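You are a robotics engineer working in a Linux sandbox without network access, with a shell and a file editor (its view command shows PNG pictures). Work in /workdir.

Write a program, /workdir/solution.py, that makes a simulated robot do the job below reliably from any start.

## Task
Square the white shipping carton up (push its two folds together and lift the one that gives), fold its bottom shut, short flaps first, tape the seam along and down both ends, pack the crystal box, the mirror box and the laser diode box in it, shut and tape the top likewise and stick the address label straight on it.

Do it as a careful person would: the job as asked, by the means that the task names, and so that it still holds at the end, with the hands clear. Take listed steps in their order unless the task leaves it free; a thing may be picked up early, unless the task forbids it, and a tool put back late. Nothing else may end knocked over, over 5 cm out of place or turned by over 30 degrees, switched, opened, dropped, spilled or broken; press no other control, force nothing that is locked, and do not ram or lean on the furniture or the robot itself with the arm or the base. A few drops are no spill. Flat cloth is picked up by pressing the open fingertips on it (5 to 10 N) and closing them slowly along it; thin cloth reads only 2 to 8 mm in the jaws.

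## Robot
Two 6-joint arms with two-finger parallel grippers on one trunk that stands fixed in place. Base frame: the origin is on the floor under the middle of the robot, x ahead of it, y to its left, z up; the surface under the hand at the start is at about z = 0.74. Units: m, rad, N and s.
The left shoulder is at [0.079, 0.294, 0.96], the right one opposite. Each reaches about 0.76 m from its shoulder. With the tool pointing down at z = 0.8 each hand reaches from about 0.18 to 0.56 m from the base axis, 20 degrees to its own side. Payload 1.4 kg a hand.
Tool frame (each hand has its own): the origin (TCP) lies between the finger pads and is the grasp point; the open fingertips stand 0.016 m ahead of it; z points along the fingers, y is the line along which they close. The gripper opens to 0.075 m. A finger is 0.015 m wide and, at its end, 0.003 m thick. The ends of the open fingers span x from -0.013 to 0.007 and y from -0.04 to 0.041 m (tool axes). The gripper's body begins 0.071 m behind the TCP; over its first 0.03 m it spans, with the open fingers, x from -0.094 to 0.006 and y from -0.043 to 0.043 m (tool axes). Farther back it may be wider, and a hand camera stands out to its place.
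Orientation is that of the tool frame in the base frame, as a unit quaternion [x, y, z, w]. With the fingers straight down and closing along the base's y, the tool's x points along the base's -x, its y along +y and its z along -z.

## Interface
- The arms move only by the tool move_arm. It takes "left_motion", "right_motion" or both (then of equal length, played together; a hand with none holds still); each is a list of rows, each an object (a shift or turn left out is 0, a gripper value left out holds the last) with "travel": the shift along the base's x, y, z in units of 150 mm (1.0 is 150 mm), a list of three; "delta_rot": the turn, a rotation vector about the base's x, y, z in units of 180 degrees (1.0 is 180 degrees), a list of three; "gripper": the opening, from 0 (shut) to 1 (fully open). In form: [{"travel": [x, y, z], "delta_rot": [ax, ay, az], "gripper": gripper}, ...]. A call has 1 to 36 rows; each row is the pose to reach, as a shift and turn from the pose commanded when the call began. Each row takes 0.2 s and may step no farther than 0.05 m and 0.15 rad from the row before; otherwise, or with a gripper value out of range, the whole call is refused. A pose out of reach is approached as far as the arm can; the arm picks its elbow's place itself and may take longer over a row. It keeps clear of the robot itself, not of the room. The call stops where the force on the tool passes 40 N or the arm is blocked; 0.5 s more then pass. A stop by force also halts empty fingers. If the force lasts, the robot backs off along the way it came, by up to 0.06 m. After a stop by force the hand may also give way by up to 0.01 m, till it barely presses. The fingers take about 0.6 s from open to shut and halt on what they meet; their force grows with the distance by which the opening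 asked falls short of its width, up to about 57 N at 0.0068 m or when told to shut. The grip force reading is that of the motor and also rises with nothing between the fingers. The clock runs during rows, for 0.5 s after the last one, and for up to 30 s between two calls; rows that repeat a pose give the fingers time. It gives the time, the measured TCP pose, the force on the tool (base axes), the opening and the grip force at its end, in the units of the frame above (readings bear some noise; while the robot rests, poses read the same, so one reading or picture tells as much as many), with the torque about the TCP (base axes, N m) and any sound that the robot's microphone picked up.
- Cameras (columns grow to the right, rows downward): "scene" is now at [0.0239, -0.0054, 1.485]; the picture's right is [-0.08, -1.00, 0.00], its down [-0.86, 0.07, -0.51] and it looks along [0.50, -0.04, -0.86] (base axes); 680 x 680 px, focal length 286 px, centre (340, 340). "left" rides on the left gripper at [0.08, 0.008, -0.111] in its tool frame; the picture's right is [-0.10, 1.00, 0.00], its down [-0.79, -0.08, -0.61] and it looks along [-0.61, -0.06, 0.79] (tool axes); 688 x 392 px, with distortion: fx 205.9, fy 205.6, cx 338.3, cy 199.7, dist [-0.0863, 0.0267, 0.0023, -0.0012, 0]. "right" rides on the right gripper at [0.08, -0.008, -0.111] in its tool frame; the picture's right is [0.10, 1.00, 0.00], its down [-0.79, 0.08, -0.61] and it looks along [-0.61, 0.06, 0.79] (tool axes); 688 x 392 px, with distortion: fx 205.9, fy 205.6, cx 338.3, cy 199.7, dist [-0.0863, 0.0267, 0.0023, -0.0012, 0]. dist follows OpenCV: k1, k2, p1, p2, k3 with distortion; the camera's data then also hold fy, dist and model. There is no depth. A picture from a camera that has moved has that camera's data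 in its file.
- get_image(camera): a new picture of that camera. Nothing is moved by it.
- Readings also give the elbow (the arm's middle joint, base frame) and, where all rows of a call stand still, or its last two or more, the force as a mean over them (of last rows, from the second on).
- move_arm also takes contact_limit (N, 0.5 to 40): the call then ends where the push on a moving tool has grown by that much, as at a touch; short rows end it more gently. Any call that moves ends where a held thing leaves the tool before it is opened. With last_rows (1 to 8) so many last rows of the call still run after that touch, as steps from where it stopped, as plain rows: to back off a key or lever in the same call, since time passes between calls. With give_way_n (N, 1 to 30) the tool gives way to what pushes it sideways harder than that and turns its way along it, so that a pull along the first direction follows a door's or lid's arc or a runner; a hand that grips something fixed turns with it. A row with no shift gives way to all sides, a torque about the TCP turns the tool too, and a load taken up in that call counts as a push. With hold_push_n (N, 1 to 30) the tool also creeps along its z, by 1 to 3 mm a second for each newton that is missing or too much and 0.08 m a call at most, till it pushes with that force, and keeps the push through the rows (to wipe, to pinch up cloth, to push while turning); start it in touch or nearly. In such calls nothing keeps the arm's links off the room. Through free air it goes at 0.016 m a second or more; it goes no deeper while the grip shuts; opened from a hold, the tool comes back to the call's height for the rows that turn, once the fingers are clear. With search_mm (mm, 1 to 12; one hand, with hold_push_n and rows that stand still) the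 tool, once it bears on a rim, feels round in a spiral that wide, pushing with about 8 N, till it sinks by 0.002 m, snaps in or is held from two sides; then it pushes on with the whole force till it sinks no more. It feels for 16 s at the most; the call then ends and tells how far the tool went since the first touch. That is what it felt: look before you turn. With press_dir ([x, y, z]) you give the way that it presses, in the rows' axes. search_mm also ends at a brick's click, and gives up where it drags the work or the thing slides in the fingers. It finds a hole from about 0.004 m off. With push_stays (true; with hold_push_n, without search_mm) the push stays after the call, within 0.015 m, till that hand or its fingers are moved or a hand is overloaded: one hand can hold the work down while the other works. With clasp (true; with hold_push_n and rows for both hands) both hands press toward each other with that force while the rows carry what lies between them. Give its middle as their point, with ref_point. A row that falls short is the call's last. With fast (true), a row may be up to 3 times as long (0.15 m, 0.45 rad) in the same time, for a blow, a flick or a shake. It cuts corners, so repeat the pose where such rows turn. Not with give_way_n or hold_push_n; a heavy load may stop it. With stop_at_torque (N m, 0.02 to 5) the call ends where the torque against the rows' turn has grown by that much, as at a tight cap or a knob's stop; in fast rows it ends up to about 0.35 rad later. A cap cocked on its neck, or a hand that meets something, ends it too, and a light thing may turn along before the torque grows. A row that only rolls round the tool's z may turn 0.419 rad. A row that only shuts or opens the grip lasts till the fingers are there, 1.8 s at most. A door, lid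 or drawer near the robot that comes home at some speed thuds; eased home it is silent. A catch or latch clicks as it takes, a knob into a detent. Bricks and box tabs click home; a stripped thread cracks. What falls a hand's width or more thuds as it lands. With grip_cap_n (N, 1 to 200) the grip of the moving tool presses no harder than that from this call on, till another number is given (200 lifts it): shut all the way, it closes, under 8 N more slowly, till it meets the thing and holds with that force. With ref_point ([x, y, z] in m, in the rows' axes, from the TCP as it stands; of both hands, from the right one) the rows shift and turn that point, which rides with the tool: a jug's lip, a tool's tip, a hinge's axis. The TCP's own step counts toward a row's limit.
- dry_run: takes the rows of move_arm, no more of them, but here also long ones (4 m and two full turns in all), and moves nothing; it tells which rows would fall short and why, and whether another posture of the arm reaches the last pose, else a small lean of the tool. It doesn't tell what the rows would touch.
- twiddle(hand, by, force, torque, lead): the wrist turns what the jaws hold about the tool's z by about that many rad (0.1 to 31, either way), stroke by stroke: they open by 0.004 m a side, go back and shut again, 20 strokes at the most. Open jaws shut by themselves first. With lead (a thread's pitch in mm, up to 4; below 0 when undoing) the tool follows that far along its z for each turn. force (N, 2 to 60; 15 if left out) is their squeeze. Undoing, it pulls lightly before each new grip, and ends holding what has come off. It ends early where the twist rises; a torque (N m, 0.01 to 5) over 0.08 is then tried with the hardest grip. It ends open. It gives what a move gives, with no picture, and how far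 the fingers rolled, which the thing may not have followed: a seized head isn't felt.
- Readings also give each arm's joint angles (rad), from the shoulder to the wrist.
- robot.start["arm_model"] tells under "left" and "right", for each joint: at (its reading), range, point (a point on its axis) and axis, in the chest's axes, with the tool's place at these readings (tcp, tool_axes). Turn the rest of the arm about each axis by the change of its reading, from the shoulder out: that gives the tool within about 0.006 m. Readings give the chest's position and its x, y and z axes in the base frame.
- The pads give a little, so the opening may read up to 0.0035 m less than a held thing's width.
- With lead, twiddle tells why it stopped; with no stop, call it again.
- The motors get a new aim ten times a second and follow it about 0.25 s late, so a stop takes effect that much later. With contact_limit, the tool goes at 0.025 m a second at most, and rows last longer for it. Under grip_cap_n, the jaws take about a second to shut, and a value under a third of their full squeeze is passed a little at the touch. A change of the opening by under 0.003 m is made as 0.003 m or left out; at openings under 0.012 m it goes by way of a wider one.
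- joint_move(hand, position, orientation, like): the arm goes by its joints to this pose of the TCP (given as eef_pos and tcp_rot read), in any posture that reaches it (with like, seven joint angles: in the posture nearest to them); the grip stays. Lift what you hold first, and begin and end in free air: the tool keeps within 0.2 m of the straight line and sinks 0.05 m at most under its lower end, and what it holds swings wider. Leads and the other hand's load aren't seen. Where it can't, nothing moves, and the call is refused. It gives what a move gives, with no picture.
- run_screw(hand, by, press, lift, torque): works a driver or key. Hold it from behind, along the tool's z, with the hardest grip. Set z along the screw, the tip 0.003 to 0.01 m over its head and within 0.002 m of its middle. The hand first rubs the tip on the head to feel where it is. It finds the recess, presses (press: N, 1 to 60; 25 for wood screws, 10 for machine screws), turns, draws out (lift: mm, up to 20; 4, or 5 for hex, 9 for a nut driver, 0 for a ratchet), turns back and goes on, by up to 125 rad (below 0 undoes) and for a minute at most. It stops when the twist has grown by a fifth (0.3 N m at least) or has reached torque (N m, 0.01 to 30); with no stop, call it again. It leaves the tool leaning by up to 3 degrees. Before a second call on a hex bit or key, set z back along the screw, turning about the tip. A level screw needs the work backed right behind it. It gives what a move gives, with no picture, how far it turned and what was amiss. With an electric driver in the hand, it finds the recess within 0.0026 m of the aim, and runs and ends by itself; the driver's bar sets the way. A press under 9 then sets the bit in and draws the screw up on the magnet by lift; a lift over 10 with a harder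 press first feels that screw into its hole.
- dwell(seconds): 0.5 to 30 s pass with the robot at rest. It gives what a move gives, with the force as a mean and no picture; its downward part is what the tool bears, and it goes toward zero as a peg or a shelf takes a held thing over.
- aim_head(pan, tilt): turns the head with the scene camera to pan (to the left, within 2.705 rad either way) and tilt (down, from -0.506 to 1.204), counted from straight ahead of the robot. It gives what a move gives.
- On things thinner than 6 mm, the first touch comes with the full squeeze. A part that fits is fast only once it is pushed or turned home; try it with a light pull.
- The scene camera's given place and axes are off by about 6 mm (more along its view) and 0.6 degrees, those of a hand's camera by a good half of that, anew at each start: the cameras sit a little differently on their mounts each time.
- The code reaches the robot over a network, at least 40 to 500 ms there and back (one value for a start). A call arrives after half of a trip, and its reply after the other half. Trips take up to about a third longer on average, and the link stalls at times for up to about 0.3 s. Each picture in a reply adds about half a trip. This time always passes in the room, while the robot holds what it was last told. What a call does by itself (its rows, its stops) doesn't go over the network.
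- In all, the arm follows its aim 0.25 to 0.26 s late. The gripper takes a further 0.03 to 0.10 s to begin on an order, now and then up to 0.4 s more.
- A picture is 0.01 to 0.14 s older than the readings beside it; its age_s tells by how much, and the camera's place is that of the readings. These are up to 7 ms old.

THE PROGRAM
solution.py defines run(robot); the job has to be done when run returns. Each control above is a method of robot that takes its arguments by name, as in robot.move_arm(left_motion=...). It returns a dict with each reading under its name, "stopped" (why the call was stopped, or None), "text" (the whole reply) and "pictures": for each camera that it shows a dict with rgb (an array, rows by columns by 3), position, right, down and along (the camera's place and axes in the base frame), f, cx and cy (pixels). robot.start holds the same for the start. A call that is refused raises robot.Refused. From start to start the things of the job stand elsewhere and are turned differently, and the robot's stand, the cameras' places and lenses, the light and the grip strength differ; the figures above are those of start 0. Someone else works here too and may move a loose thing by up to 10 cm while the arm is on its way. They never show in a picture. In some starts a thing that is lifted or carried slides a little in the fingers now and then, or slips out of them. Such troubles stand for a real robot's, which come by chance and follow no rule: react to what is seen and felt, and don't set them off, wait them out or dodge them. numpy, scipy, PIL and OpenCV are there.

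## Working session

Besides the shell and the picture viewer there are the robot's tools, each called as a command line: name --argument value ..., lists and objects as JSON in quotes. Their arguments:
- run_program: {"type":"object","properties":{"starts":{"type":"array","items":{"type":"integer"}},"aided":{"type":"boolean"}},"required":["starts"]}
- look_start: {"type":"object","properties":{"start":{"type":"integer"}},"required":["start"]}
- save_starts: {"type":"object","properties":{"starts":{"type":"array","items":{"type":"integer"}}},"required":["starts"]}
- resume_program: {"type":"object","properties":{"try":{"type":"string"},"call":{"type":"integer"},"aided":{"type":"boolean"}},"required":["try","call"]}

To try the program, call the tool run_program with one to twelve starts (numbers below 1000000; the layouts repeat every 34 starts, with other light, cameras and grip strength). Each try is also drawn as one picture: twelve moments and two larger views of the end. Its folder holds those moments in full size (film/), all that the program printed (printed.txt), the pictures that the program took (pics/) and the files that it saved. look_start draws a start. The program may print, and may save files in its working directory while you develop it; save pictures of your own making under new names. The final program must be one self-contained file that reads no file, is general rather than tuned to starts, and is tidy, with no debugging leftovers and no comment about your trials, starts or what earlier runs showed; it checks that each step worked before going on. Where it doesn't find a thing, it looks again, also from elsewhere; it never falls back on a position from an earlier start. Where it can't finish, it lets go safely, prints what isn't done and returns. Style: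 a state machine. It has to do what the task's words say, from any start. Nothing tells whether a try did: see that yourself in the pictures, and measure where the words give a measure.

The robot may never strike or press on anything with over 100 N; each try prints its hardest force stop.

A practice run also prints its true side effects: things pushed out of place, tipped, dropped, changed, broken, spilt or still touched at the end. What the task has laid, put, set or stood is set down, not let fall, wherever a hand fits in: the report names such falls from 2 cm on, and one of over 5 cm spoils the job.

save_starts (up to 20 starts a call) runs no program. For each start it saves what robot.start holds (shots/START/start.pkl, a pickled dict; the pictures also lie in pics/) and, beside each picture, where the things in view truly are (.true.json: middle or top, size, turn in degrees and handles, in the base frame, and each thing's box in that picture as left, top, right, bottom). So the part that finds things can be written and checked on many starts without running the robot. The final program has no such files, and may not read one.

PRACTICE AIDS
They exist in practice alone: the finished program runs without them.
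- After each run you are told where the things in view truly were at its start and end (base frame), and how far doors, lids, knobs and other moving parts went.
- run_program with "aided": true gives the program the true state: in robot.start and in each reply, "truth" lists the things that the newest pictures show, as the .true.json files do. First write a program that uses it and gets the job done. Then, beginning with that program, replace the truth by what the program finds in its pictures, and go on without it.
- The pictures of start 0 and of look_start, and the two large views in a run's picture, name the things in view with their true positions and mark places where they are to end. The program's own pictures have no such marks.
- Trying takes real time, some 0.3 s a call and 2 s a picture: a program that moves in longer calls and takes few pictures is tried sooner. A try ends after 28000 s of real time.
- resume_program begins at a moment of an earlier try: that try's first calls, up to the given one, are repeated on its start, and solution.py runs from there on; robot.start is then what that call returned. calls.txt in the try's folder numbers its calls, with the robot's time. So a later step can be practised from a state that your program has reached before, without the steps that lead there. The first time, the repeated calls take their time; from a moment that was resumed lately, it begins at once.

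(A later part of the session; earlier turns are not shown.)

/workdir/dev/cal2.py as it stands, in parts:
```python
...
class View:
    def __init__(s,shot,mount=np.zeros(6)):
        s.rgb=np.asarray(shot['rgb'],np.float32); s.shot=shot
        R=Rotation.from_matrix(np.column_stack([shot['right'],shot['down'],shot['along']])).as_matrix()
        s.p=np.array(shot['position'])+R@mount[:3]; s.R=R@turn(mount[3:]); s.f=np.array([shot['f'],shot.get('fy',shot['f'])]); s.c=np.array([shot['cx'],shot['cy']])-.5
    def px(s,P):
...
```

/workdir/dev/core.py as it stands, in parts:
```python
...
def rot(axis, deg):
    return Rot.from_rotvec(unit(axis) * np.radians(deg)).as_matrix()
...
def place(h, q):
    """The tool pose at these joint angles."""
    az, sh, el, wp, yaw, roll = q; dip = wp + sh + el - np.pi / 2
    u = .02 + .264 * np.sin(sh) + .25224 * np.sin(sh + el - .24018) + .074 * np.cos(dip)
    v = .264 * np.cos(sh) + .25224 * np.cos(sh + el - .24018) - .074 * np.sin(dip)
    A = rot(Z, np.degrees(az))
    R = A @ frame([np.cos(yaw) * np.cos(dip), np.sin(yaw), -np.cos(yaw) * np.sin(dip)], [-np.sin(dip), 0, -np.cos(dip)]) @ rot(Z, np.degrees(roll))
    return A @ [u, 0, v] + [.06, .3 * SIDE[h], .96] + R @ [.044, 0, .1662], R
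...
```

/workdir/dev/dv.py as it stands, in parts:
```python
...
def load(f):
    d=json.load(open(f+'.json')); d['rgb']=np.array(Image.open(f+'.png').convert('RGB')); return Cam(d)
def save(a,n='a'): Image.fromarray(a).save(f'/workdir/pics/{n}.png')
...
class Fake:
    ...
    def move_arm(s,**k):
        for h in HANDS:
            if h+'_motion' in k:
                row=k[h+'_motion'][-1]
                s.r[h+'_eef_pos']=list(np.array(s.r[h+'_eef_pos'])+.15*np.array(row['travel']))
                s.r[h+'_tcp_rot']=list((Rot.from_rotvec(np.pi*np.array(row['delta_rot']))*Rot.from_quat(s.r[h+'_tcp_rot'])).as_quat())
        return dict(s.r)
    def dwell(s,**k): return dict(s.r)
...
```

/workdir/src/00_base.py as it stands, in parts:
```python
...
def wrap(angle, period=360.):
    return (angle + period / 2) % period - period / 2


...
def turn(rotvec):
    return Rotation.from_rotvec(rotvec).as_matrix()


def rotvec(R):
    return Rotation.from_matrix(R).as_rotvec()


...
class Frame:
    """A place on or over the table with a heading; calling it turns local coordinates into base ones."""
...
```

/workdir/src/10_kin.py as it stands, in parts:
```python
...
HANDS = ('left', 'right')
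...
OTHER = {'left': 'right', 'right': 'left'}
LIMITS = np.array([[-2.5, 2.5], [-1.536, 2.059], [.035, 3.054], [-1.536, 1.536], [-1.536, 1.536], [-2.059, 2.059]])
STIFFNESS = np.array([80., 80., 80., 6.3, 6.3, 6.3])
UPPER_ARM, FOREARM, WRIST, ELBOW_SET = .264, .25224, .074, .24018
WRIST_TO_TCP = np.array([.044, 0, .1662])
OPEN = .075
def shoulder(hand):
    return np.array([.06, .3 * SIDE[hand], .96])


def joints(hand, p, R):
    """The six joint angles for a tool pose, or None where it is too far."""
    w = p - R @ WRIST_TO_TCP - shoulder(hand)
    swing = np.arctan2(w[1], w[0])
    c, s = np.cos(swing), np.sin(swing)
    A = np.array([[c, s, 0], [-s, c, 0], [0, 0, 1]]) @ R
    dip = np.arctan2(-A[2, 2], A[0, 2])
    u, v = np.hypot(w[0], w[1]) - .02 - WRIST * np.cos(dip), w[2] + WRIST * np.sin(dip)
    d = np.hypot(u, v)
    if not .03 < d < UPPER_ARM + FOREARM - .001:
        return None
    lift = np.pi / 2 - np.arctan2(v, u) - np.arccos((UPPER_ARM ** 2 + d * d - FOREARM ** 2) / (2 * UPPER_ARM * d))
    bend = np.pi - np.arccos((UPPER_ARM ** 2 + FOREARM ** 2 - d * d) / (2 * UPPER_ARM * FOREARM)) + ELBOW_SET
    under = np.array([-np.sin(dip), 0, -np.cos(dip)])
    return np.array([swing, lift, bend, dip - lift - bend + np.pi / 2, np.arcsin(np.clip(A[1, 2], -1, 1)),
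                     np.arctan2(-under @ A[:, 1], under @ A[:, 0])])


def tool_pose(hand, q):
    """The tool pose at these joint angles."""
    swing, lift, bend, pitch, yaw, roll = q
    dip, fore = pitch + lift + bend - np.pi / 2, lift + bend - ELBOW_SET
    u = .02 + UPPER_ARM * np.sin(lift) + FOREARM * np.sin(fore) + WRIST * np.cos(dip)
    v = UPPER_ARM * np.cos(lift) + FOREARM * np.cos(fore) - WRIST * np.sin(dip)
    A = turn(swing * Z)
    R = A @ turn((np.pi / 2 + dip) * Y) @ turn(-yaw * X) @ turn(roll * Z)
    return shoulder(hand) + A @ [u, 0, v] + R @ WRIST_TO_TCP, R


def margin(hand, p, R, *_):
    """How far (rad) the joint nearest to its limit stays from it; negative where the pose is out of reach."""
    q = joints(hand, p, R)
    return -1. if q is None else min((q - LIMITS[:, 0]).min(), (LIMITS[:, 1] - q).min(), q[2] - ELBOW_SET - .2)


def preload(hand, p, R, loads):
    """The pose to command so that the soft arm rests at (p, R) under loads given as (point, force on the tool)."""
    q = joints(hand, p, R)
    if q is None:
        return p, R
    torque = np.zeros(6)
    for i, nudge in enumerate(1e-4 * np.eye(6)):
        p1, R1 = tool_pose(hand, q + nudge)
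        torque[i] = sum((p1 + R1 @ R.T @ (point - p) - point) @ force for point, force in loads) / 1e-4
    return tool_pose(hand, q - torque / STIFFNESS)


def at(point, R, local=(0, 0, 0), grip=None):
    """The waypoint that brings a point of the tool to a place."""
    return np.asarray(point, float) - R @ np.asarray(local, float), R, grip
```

```bash
cd /workdir; python3 - <<'P'
s=open('src/10_kin.py').read()
a=s.index('def joints'); b=s.index('def tool_pose')
s=s[:a]+'''def joints(hand, p, R):
    """The six joint angles for a tool pose. Where it is too far, the elbow reads less than straight."""
    w = p - R @ WRIST_TO_TCP - shoulder(hand)
    swing = np.arctan2(w[1], w[0])
    c, s = np.cos(swing), np.sin(swing)
    A = np.array([[c, s, 0], [-s, c, 0], [0, 0, 1]]) @ R
    dip = np.arctan2(-A[2, 2], A[0, 2])
    u, v = np.hypot(w[0], w[1]) - .02 - WRIST * np.cos(dip), w[2] + WRIST * np.sin(dip)
    far = np.hypot(u, v)
    d = np.clip(far, .03, STRETCH)
    lift = np.pi / 2 - np.arctan2(v, u) - np.arccos((UPPER_ARM ** 2 + d * d - FOREARM ** 2) / (2 * UPPER_ARM * d))
    bend = np.pi - np.arccos((UPPER_ARM ** 2 + FOREARM ** 2 - d * d) / (2 * UPPER_ARM * FOREARM)) + ELBOW_SET
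    under = np.array([-np.sin(dip), 0, -np.cos(dip)])
    return np.array([swing, lift, bend - 10 * max(far - STRETCH, 0), dip - lift - bend + np.pi / 2,
                     np.arcsin(np.clip(A[1, 2], -1, 1)), np.arctan2(-under @ A[:, 1], under @ A[:, 0])])


'''+s[b:]
s=s.replace("[.035, 3.054]","[.464, 3.054]").replace("WRIST_TO_TCP = ","STRETCH = .513\nWRIST_TO_TCP = ",1)
s=s.replace("return -1. if q is None else min((q - LIMITS[:, 0]).min(), (LIMITS[:, 1] - q).min(), q[2] - ELBOW_SET - .2)","return min((q - LIMITS[:, 0]).min(), (LIMITS[:, 1] - q).min())")
a=s.index('def preload'); b=s.index('def at(')
s=s[:a]+'''def easiest(hand, paths, enough=.12):
    """The first of the paths that the arm can follow with ease, or else the one that comes nearest to that."""
    best = None
    for path in paths:
        room = min(margin(hand, *way) for way in path)
        if room > enough:
            return path
        if best is None or room > best[0]:
            best = room, path
    return best[1]


def sag(hand, p, R, loads):
    """How far the soft joints give at a pose under loads, each a (point, force on the tool)."""
    q = joints(hand, p, R)
    p, R = tool_pose(hand, q)
    torque = np.zeros(6)
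    for i, nudge in enumerate(1e-4 * np.eye(6)):
        p1, R1 = tool_pose(hand, q + nudge)
        torque[i] = sum((p1 + R1 @ R.T @ (point - p) - point) @ force for point, force in loads) / 1e-4
    return torque / STIFFNESS


'''+s[b:]
open('src/10_kin.py','w').write(s)
P
cat > src/20_arms.py <<'P'

class Failed(Exception):
    """A step did not work out."""


class Arms:
    """Moves the arms through waypoints (position, orientation, opening); None keeps a value.

    The joints are soft, so each arm is aimed beyond its waypoint by a lead, which takes up loads.
    """

    def __init__(self, robot):
        self.robot, self.last = robot, robot.start
        self.aim = {h: self.pose(h) for h in HANDS}
        self.goal = dict(self.aim)
        self.lead = {h: np.zeros(6) for h in HANDS}
        self.grip = {h: None for h in HANDS}
        self.heard = ''

    def pose(self, hand):
        return np.array(self.last[hand + '_eef_pos']), Rotation.from_quat(self.last[hand + '_tcp_rot']).as_matrix()

    def point(self, hand, local):
        p, R = self.pose(hand)
        return p + R @ local

    def gap(self, hand):
        return self.last[hand + '_finger_gap']

    def push(self, hand, local=(0, 0, 0)):
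        """The force that a point of the tool exerts, judged by how far the joints stay behind their aim."""
        p, R = self.pose(hand)
        behind = joints(hand, *self.aim[hand]) - joints(hand, p, R)
        per_newton = np.column_stack([sag(hand, p, R, [(p + R @ local, axis)]) for axis in (X, Y, Z)])
        weight = np.sqrt(STIFFNESS)
        return np.linalg.lstsq(per_newton * weight[:, None], behind * weight, rcond=None)[0]

    def rest(self, seconds):
        self.last = self.robot.dwell(seconds=seconds)

    def move(self, speed=.035, spin=.12, hold=0, by_joints=False, lead=None, squeeze=None, **paths):
        """Plays the paths of one or both hands together, waypoint by waypoint. The speeds are per row of 0.2 s.

        lead gives a hand's new lead, reached at the first waypoint; a hand that isn't named in it has none.
        """
        rows = {h: [] for h in paths}
        for i in range(max(map(len, paths.values()))):
            legs = {h: self._leg(h, path[i] if i < len(path) else (), (lead or {}).get(h, np.zeros(6)), by_joints)
                    for h, path in paths.items()}
            count = max(self._count(leg, speed, spin) for leg, _ in legs.values())
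            for h, (leg, grip) in legs.items():
                rows[h] += [(*leg(k / count), grip) for k in range(1, count + 1)]
        for h in rows:
            rows[h] += [rows[h][-1]] * hold
        self._send(rows, {} if squeeze is None else {'grip_cap_n': squeeze})

    def _leg(self, hand, way, lead, by_joints):
        """The aim as a function of the progress toward a waypoint, and the opening to ask for on the way."""
        (p0, R0), lead0 = self.goal[hand], self.lead[hand]
        p, R, grip = (tuple(way) + (None,) * 3)[:3]
        p, R = p0 if p is None else np.asarray(p, float), R0 if R is None else R
        q0, q1, twist = joints(hand, p0, R0), joints(hand, p, R), rotvec(R @ R0.T)

        def leg(t):
            q = q0 + t * (q1 - q0) if by_joints else joints(hand, p0 + t * (p - p0), turn(t * twist) @ R0)
            return tool_pose(hand, np.clip(q + lead0 + t * (lead - lead0), LIMITS[:, 0] + .015, LIMITS[:, 1] - .015))

        self.goal[hand], self.lead[hand] = (p, R), lead
        self.grip[hand] = self.grip[hand] if grip is None else grip
        return leg, self.grip[hand]

    @staticmethod
    def _count(leg, speed, spin):
        poses = [leg(t) for t in np.linspace(0, 1, 7)]
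        return int(1 + sum(max(np.linalg.norm(b[0] - a[0]) / speed, np.linalg.norm(rotvec(b[1] @ a[1].T)) / spin)
                           for a, b in zip(poses, poses[1:])))

    def _send(self, rows, options):
        """Sends the rows in as many calls as it takes, with steps put in where one would be too long."""
        rows, interrupted = list(zip(*([(h, *row) for row in hand_rows] for h, hand_rows in rows.items()))), 0
        self.heard = ''
        while rows:
            now, call, sent = dict(self.aim), {}, 0
            for _ in range(36):
                if sent == len(rows):
                    break
                steps = [(p - now[h][0], rotvec(R @ now[h][1].T)) for h, p, R, _ in rows[sent]]
                parts = int(1 + max(max(np.linalg.norm(s) / .049, np.linalg.norm(t) / .147) for s, t in steps))
                for (h, _, _, grip), (shift, twist) in zip(rows[sent], steps):
                    now[h] = now[h][0] + shift / parts, turn(twist / parts) @ now[h][1]
                    row = {'travel': ((now[h][0] - self.aim[h][0]) / .15).tolist(),
                           'delta_rot': (rotvec(now[h][1] @ self.aim[h][1].T) / np.pi).tolist()}
                    call.setdefault(h + '_motion', []).append(row if grip is None else {**row, 'gripper': grip / OPEN})
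                sent += parts == 1
            self.last = self.robot.move_arm(**call, **options)
            self.heard += str(self.last.get('heard', ''))
            stop = self.last['stopped'] or ' '.join(k for k in self.last if 'out of reach' in k)
            if not stop:
                self.aim, rows = now, rows[sent:]
                continue
            moved = [h for h, *_ in rows[0]]
            self.aim.update({h: self.pose(h) for h in moved})
            if 'held thing' in stop and interrupted < 2:
                rows = rows[min(range(sent or 1), key=lambda i: sum(
                    np.linalg.norm(p - self.aim[h][0]) for h, p, _, _ in rows[i])):]
                interrupted += 1
                continue
            self.slacken(*moved)
            raise Failed(f'the arm was stopped ({stop})')

    def slacken(self, *hands):
        """Takes where the hands are as their waypoints, so that the next move eases off from there."""
        for h in hands:
            self.goal[h] = self.pose(h)
            self.lead[h] = joints(h, *self.aim[h]) - joints(h, *self.goal[h])

    def track(self, most=12., again=0, speed=.015, spin=.08, **paths):
        """Follows the paths against resistance, adding to the lead what each waypoint is missed by.

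        No hand is led to push with more than about `most` newtons.
        """
        for i in range(max(map(len, paths.values())) + again):
            lead = {}
            for h in paths:
                lead[h] = self.lead[h]
                if i:
                    lead[h] = lead[h] + .8 * (joints(h, *self.goal[h]) - joints(h, *self.pose(h)))
                    lead[h] = np.clip(lead[h] * min(1., most / max(np.linalg.norm(self.push(h)), 1e-6)), -.3, .3)
            self.move(speed, spin, lead=lead, **{h: [path[min(i, len(path) - 1)]] for h, path in paths.items()})

    def shift(self, speed=.03, **shifts):
        """Moves hands from where they are by the given shifts, one after the other, and drops their leads."""
        self.slacken(*shifts)
        self.move(speed, **{h: [(self.goal[h][0] + s,) for s in np.reshape(shift, (-1, 3))] for h, shift in shifts.items()})

    def fingers(self, hand, grip, squeeze=None):
        self.move(hold=2, lead={hand: self.lead[hand]}, squeeze=squeeze, **{hand: [(None, None, grip)]})

    def resync(self):
        """At rest in free air the hands are where they are aimed; this clears what a stop has left over."""
        for h in HANDS:
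            p, R = self.pose(h)
            if np.linalg.norm(p - self.aim[h][0]) > .007 or np.linalg.norm(rotvec(R @ self.aim[h][1].T)) > .03:
                self.aim[h] = self.goal[h] = p, R

P
cat > src/30_view.py <<'P'

# ---------------------------------------------------------------- seeing

def ramp(value, low, high):
    return np.clip((value - low) / (high - low), 0, 1)


def sample(image, uv):
    flat = np.asarray(uv, np.float32).reshape(-1, np.shape(uv)[-2], 2)
    out = cv2.remap(image, flat[..., 0], flat[..., 1], cv2.INTER_LINEAR, borderMode=cv2.BORDER_CONSTANT)
    return out.reshape(np.shape(uv)[:-1] + image.shape[2:])


def block(x, y, z):
    """The corners of a box with the given ranges; a single number is a half width."""
    x, y = ((-v, v) if np.isscalar(v) else v for v in (x, y))
    return np.array([[a, b, c] for a in x for b in y for c in z], float)


def disc(x, y, radius, heights):
    return np.array([[x + radius * cos(a), y + radius * sin(a), z] for a in range(0, 360, 20) for z in heights])


class Part:
    """A convex part of a thing, told by the colours inside and outside its outline.

    Where the outline runs inside the hull of `hidden`, something may cover it, and it isn't used.
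    """

    def __init__(self, corners, inside, outside, hidden=None):
        self.corners, self.inside, self.outside, self.hidden = corners, inside, outside, hidden


class View:
    """A picture with its camera; mount is the camera's shift and turn from where it is said to be."""

    def __init__(self, shot, mount=np.zeros(6)):
        self.shot, self.rgb = shot, np.asarray(shot['rgb'], np.float32)
        self.focal = np.array([shot['f'], shot.get('fy', shot['f'])], float)
        self.centre = np.array([shot['cx'], shot['cy']], float) - .5
        self.dist = np.array(shot.get('dist', np.zeros(5)), float)
        self.colours = {}
        self.remount(mount)

    def remount(self, mount):
        R = Rotation.from_matrix(np.column_stack([self.shot[k] for k in ('right', 'down', 'along')])).as_matrix()
        self.p, self.R = np.array(self.shot['position']) + R @ mount[:3], R @ turn(mount[3:])
        return self

    def px(self, points):
        c = (np.asarray(points) - self.p) @ self.R
        xy = c[..., :2] / np.maximum(c[..., 2:], 1e-3)
        if self.dist.any():
            k1, k2, p1, p2, k3 = self.dist
            x, y = xy[..., 0], xy[..., 1]
            r2 = x * x + y * y
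            k = 1 + r2 * (k1 + r2 * (k2 + r2 * k3))
            xy = np.stack([x * k + 2 * p1 * x * y + p2 * (r2 + 2 * x * x), y * k + p1 * (r2 + 2 * y * y) + 2 * p2 * x * y], -1)
        return xy * self.focal + self.centre

    def ground(self, uv, z):
        """The points at height z that are seen at these pixels."""
        K = np.array([[self.focal[0], 0, self.centre[0]], [0, self.focal[1], self.centre[1]], [0, 0, 1]])
        xy = cv2.undistortPoints(np.asarray(uv, float).reshape(-1, 1, 2), K, self.dist).reshape(-1, 2)
        rays = np.column_stack([xy, np.ones(len(xy))]) @ self.R.T
        return self.p + rays * ((z - self.p[2]) / rays[:, 2:])

    def sort_colours(self, white, wood):
        """Makes a map from 0 to 1 for each colour that matters, given how the card and the table look."""
        r, g, b = np.moveaxis((self.rgb + 4) / (white + 4), 2, 0)
        wr, wg, wb = (wood + 4) / (white + 4)
        pale = np.log(b / r / (wb / wr)) / np.log(wr / wb)
        tint = np.log(g / r) - (1 - np.clip(pale, -1, 1)) * np.log(wg / wr)
        neutral = ramp(pale, .35, .65) * ramp(pale, 1.6, 1.35) * ramp(abs(tint), .25, .15)
        self.colours = {
            'white': neutral * ramp(g, .42, .54),
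            'dark': ramp(pale, .4, .65) * ramp(np.maximum(np.maximum(r, g), b), .5, .38) * ramp(abs(tint), .35, .2),
            'wood': ramp(pale, .6, .35) * ramp(abs(tint), .3, .2) * ramp(r / wr, .3, .45),
            'bare': ramp(abs(pale), .3, .2) * ramp(abs(tint), .12, .07) * ramp(r / wr, .55, .68),
            'tape': ramp(pale, .2, -.15) * ramp(g / r, .35, .45) * ramp(r, .25, .35),
            'red': ramp(g / r, .56, .42) * ramp(b / g, .5, .7) * ramp(r, .15, .25),
            'green': ramp(g / np.maximum(r, b), 1.15, 1.4),
            'blue': ramp(b / np.maximum(r, g), 1.2, 1.5) * ramp(b, .2, .3),
            'any': np.ones_like(r)}
        self.colours.update({'not ' + k: 1 - v for k, v in self.colours.items()})
        self.colours = {k: v.astype(np.float32) for k, v in self.colours.items()}
        return self

    def share(self, colour, points):
        """How much of the points, given in the base frame, shows this colour."""
        return float(sample(self.colours[colour], self.px(points)).mean())

    def outline(self, part, place, spacing=4.):
        """Points on the part's outline, in its own frame, and the outward directions in the picture."""
        uv = self.px(place(part.corners))
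        hull = cv2.convexHull(uv.astype(np.float32), returnPoints=False)[:, 0]
        ends = np.roll(hull, -1)
        along = np.concatenate([[0], np.cumsum(np.linalg.norm(uv[ends] - uv[hull], axis=1))])
        stations = np.linspace(0, along[-1], int(np.clip(along[-1] / spacing, 24, 140)), endpoint=False) + .3
        edge = np.searchsorted(along, stations) - 1
        t = ((stations - along[edge]) / np.diff(along)[edge])[:, None]
        a, b = part.corners[hull[edge]], part.corners[ends[edge]]
        points = a + t * (b - a)
        here = self.px(place(points))
        normals = (self.px(place(points + .01 * (b - a))) - here)[:, ::-1] * [1, -1]
        normals /= np.linalg.norm(normals, axis=1)[:, None]
        normals *= np.sign(((here - uv.mean(0)) * normals).sum(1))[:, None]
        if part.hidden is not None:
            cover = cv2.convexHull(self.px(place(part.hidden)).astype(np.float32))
            free = [cv2.pointPolygonTest(cover, tuple(map(float, q)), False) < 0 for q in here + 1.5 * normals]
            points, normals = points[free], normals[free]
        return points, normals

    def edges(self, part, uv, normals, reach):
        """For each outline point, the part's edge within reach along the normal, and whether there is one."""
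        steps = np.arange(-reach - 2.5, reach + 2.51, .5)
        lines = uv[:, None] + steps[None, :, None] * normals[:, None]
        across = normals[:, None, ::-1] * [1, -1]
        rgb = sum(sample(self.rgb, lines + k * across) for k in (-1, 0, 1)) / 3
        strength = np.linalg.norm(rgb[:, 7:-3] - rgb[:, 3:-7], axis=2)
        if self.colours:
            inside, outside = sample(self.colours[part.inside], lines), sample(self.colours[part.outside], lines)
            fitting = np.maximum(inside[:, :-10], inside[:, 2:-8]) * np.maximum(outside[:, 10:], outside[:, 8:-2])
        else:
            fitting = np.ones_like(strength)
        steps, best = steps[5:-5], (strength * fitting).argmax(1)
        peak = np.take_along_axis(strength, best[:, None], 1)
        weight = np.maximum(strength - .6 * peak, 0) * (abs(steps - steps[best][:, None]) < 1.6)
        offset = (weight * steps).sum(1) / (weight.sum(1) + 1e-9)
        found = (peak[:, 0] > 12) & (fitting[np.arange(len(best)), best] > .4) & (abs(offset) < reach - .4)
        return uv + offset[:, None] * normals, found

    def fit(self, parts, place, guess, spread, reaches=(6, 4, 2.5)):
        """Refines the numbers for which place(numbers) lays the parts' outlines on their edges.

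        Gives the numbers and the share of the outlines that was found.
        """
        values, spread, share = np.array(guess, float), np.array(spread, float), 0.
        for reach in reaches:
            seen, total = [], 0
            for part in parts:
                points, normals = self.outline(part, place(values))
                if len(points):
                    marks, found = self.edges(part, self.px(place(values)(points)), normals, reach)
                    seen.append(np.column_stack([points, normals, marks])[found])
                total += len(points)
            if sum(map(len, seen)) < 6:
                return values, 0.
            seen = np.concatenate(seen)

            def misses(v):
                points = place(v)(seen[:, :3])
                return np.append(((self.px(points) - seen[:, 5:]) * seen[:, 3:5]).sum(1), .3 * (v - guess) / spread)

            result = least_squares(misses, values, loss='cauchy', f_scale=reach / 5, x_scale=spread, max_nfev=25)
            values, share = result.x, np.sum(abs(result.fun[:len(seen)]) < 1.2) / total
        return values, share

    def locate(self, parts, near, radius, turns, step=.008, gap=3.):
        """Finds a thing that stands within radius of a place, turned by one of the angles from it.

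        Gives its frame and the share of its outline that was found.
        """
        grid = np.arange(-radius, radius + 1e-9, step)
        shifts = np.array([[x, y, 0] for x in grid for y in grid if np.hypot(x, y) <= radius + step])
        soft = {k: cv2.blur(self.colours[k], (3, 3)) for part in parts for k in (part.inside, part.outside)}
        candidates = []
        for angle in turns:
            frame, score = Frame(*near.p[:2], near.yaw + angle), np.zeros(len(shifts))
            for part in parts:
                points, normals = self.outline(part, frame, 9.)
                if len(points):
                    uv = self.px(frame(points) + shifts[:, None])
                    score += (sample(soft[part.inside], uv - gap * normals) * sample(soft[part.outside], uv + gap * normals)).sum(1)
            candidates.append((score.max(), frame.pose + shifts[score.argmax()]))
        candidates.sort(key=lambda c: -c[0])
        pose, share = max((self.fit(parts, lambda v: Frame(*v), guess, [.03, .03, 15]) for _, guess in candidates[:3]),
                          key=lambda fitted: fitted[1])
        return Frame(*pose), share

    def patches(self, colour, z, least_area):
        """The middles, at height z, of the patches of a colour that lie within the arms' range, largest first."""
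        count, _, stats, middles = cv2.connectedComponentsWithStats((self.colours[colour] > .5).astype(np.uint8))
        found = []
        for size, middle in zip(stats[1:, cv2.CC_STAT_AREA], middles[1:]):
            point = self.ground(middle, z)[0]
            area = size * ((point - self.p) @ self.R[:, 2]) ** 2 / self.focal.prod()
            if area > least_area and min(np.linalg.norm((point - shoulder(h))[:2]) for h in HANDS) < .75:
                found.append((area, point))
        return sorted(found, key=lambda patch: -patch[0])

P
cat > src/40_things.py <<'P'

# ---------------------------------------------------------------- the things

PLATFORM = block((-.072, .154), .4047, (.893,))
LONG, WIDE, WALL, FLAP = .1115, .078, .051, .075
BOXES = {'mirror box': ('red', (.05, .05, .035)), 'laser diode box': ('blue', (.065, .045, .03)),
         'crystal box': ('green', (.085, .04, .035))}
FLAT_HALF = np.array([.126, .183])
FLAT = [Part(block(*FLAT_HALF, (.003, .01)), 'white', 'wood')]
GUN = [Part(block((-.06, .065), .011, (.013, .045)), 'red', 'not red'),
       Part(disc(.131, .0275, .035, (.058,)), 'red', 'not red')]
LABEL_HALF, LABEL_HEIGHT = np.array([.057, .038]), .075
FEEDER = [Part(block(*LABEL_HALF, (LABEL_HEIGHT,)), 'white', 'not white'),
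          Part(block((-.033, .085), .06, (0, .074)), 'dark', 'wood', block(*LABEL_HALF + .005, (LABEL_HEIGHT,)))]


def box_parts(name):
    colour, (length, width, height) = BOXES[name]
    return [Part(block(length / 2, width / 2, (0, height)), colour, 'not ' + colour)]


def lying_parts(bottom_shut):
    return [Part(block((-WALL - FLAP, WALL + .003 if bottom_shut else WALL + FLAP), LONG, (0, 2 * WIDE - .002)), 'white', 'wood')]


def standing_parts(rim, flaps):
    """The carton with its upper hinges at height rim; its upper flaps are 'up', 'shut' or 'loose'."""
    body, whole = block(WIDE, LONG, (0, rim)), block(WIDE, LONG, (0, rim + FLAP))
    return [Part(whole if flaps == 'up' else body, 'white', 'wood', whole if flaps == 'loose' else None)]


class Eyes:
    """Finds the things in the scene camera's pictures, which are first trued on the robot's own platform."""

    def __init__(self, robot):
        self.robot, self.mount, self.white, self.wood = robot, np.zeros(6), None, None

    def look(self, camera='scene'):
        shot = self.robot.get_image(camera=camera)['pictures'][camera]
        view = View(shot, self.mount) if camera == 'scene' else View(shot)
        return view if self.white is None else view.sort_colours(self.white, self.wood)

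    def calibrate(self):
        """Trues the camera and learns the colours of the card and the table; gives the picture it took."""
        self.white, self.mount = None, np.zeros(6)
        view = self.look()
        said_p, said_R = view.p, view.R

        def seen_from(mount):
            return lambda points: said_p + (points - said_p - said_R @ mount[:3]) @ said_R @ turn(mount[3:]) @ said_R.T

        self.mount, share = view.fit([Part(PLATFORM, 'any', 'any')], seen_from, np.zeros(6),
                                     [.006, .006, .012, .01, .01, .01], (12, 6, 3, 2.5))
        if share < .45:
            self.mount = np.zeros(6)
        view.remount(self.mount)
        spots = np.array([[x, y, TABLE] for x in np.arange(.3, .58, .01) for y in np.arange(-.45, .3, .01)])
        rgb = sample(view.rgb, view.px(spots))
        r, g, b = rgb.T + 1
        wood = rgb[(b < .6 * r) & (g > .55 * r) & (g < .88 * r)]
        white = rgb[(b > .66 * r) & (b < 1.1 * r) & (g > np.median(wood[:, 1]))] if len(wood) else []
        if min(len(wood), len(white)) < 20:
            raise Failed('the table with the carton is not in view')
        self.white, self.wood = np.median(white, axis=0), np.median(wood, axis=0)
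        return view.sort_colours(self.white, self.wood)


def find_flat(view):
    """The flat carton's middle, its x across the flaps and its y toward the upper layer's short panel."""
    found = [view.locate(FLAT, Frame(*point[:2], 0), .06, range(0, 180, 6), .012, 4.)
             for _, point in view.patches('white', TABLE, .02)[:4]]
    if not found or max(share for _, share in found) < .6:
        found.append(view.locate(FLAT, Frame(.42, -.15, 0), .25, range(0, 180, 6), .012, 4.))
    frame, share = max(found, key=lambda f: f[1])
    if share < .35:
        return None
    slit = []
    for side in (1, -1):
        strip = [[x, side * y, .01] for y in np.arange(.018, .052, .002) for x in np.r_[-.115:-.06:.006, .06:.115:.006]]
        grey = sample(view.rgb, view.px(frame(strip)))[:, 1].reshape(17, -1).mean(1)
        slit.append(np.median(grey) - grey.min())
    return Frame(*frame.p[:2], wrap(frame.yaw + (0 if slit[0] > slit[1] else 180)))


def find_box(view, name):
    colour, (length, width, height) = BOXES[name]
    found = [view.locate(box_parts(name), Frame(*point[:2], 0), .03, range(0, 180, 10), .004, 1.5)
             for area, point in view.patches(colour, TABLE + .7 * height, 2e-4) if area < 2 * length * width][:5]
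    frame, share = max(found, key=lambda f: f[1], default=(None, 0))
    return frame if share > .5 else None


def find_gun(view):
    """The middle of the tape gun's handle, with x toward its head."""
    found = [view.locate(GUN, Frame(*point[:2], 0), .05, range(0, 360, 8), .007, 2.)
             for _, point in view.patches('red', TABLE + .04, .0012)[:3]]
    frame, share = max(found, key=lambda f: f[1], default=(None, 0))
    return frame if share > .45 else None


def find_label(view):
    """The label on its feeder, with x from its free end into the feeder."""
    found = [view.locate(FEEDER, Frame(*point[:2], 0), .03, range(0, 360, 8), .005, 2.)
             for area, point in view.patches('white', TABLE + LABEL_HEIGHT, .002) if area < .015][:5]
    frame, share = max(found, key=lambda f: f[1], default=(None, 0))
    return frame if share > .45 else None

P
cat > dev/vt.py <<'P'
import glob,pickle,time,sys
for f in sorted(glob.glob('/workdir/src/[0-4]*.py')): exec(open(f).read())
from PIL import Image
class R:
    def __init__(s,p): s.p=p
    def get_image(s,camera): return {'pictures':{camera:s.p}}
def cmp(F,x,y,a,per=360): return 'None' if F is None else f'{(F.p[0]-x)*1e3:3.0f} {(F.p[1]-y)*1e3:3.0f} {wrap(F.yaw-a,per):4.1f}'
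def test(pic,T,tag):
    t0=time.time(); e=Eyes(R(pic)); v=e.calibrate(); o=[tag]
    if 'white shipping carton' in T:
        t=T['white shipping carton']; F=Frame(*t['centre'][:2],t['yaw']+90); o.append('C '+cmp(find_flat(v),*F(0,-.0735)[:2],F.yaw))
    for n in BOXES:
        if n in T: o.append(n[0]+' '+cmp(find_box(v,n),*T[n]['centre'][:2],T[n]['yaw']+90,90 if 'mirr' in n else 180))
    if 'red tape gun' in T: t=T['red tape gun']; o.append('G '+cmp(find_gun(v),*(np.array(t['centre'])-rot(Z,t['yaw'])@[.0938,.0174,0])[:2],t['yaw']))
    else: o.append('G '+cmp(find_gun(v),0,0,0))
    if 'address label' in T: t=T['address label']; o.append('L '+cmp(find_label(v),*t['centre'][:2],t['yaw']+90))
    print(' | '.join(o),f'{time.time()-t0:.1f}s'); return v
if __name__=='__main__':
    W=Image.new('RGB',(1600,900))
    for i in range(12):
        D=pickle.load(open(f'/workdir/runs/054_start{i}/shots.pkl','rb')); v=test(D[0]['pic'],{t['name']:t for d in D for t in d['truth']},str(i))
        c=v.colours; im=sum(c[k][...,None]*np.array(col) for k,col in dict(white=(255,255,255),dark=(70,70,120),wood=(80,50,0),bare=(70,50,0),red=(255,0,0),green=(0,255,0),blue=(0,0,255),tape=(100,200,200)).items())
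        W.paste(Image.fromarray(im.clip(0,255).astype('uint8')).crop((130,150,580,487)).resize((400,300)),((i%4)*400,(i//4)*300))
    W.save('/workdir/pics/a.png')
P
python3 dev/vt.py
```

```text
0 | C  29  -8 -0.4 | m  51  19  0.5 | l  33  21  2.2 | c  56  26  4.2 | G  33 -11 -3.5 | L 100  38  1.9 0.9s
1 | C  -1   0  0.8 | m  -2  -0 -4.2 | l  -2   1  0.8 | c  -1  -1 -1.3 | G  -2   8  0.4 | L  -5   0  0.4 0.8s
2 | C  -2   0  1.2 | m  -2   1 -1.2 | l  -1   1 -0.6 | c  -1   0  1.7 | G None | L  -3   3  0.6 1.1s
3 | C  -2   0  1.2 | m  99 -599 -32.5 | l  -3  -2  3.2 | c  -3  -1  1.6 | G  -3   8  0.8 | L  -6  -1  0.4 0.8s
4 | C  -1  -0  1.2 | m  -1   3 -3.1 | l  -2  -1  0.6 | c  -2  -0  0.3 | G  -4   8  0.8 | L  -5   0  1.1 0.8s
5 | C  -3   0  0.8 | m  -4   0  0.9 | l  -4  -2  0.1 | c  -3   0 -0.0 | G  -2   5  2.1 | L  -7  -1  0.6 0.9s
6 | C  -3  -0  0.6 | m  -2   0  2.4 | l  -1  -0  1.1 | c  -3  -2  1.1 | G  -2   5  2.6 | L  -5  -1  0.5 0.9s
7 | C  -1  -0  0.5 | m  -2  -1  1.9 | l  -3  -2 -0.5 | c  -2  -0  0.8 | G  -4   8  0.5 | L  -5  -1  0.3 0.7s
8 | C  -1  -0  1.0 | m  -2  -1 -2.5 | l  -2  -2  0.2 | c  -3  -2  0.1 | G  -3   8  0.0 | L  -4  -1 -0.0 0.8s
9 | C  -3   0  0.4 | m  -5  -3  0.6 | l  -2  -1  0.3 | c  -3  -1 -0.2 | G  -3   7 -0.6 | L  -6  -1  0.4 0.9s
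10 | C  -0  -0  0.9 | m  -2  -0  2.8 | l  -1   1  2.8 | c  -3  -2  0.2 | G  -5   7  0.7 | L  -4  -1 -0.3 0.8s
11 | C  -1  -1  0.2 | m  -3   0  0.7 | l  -1   1 -0.6 | c  -3  -1  0.4 | G  -2   7  0.8 | L  -5   0  0.7 0.9s
```

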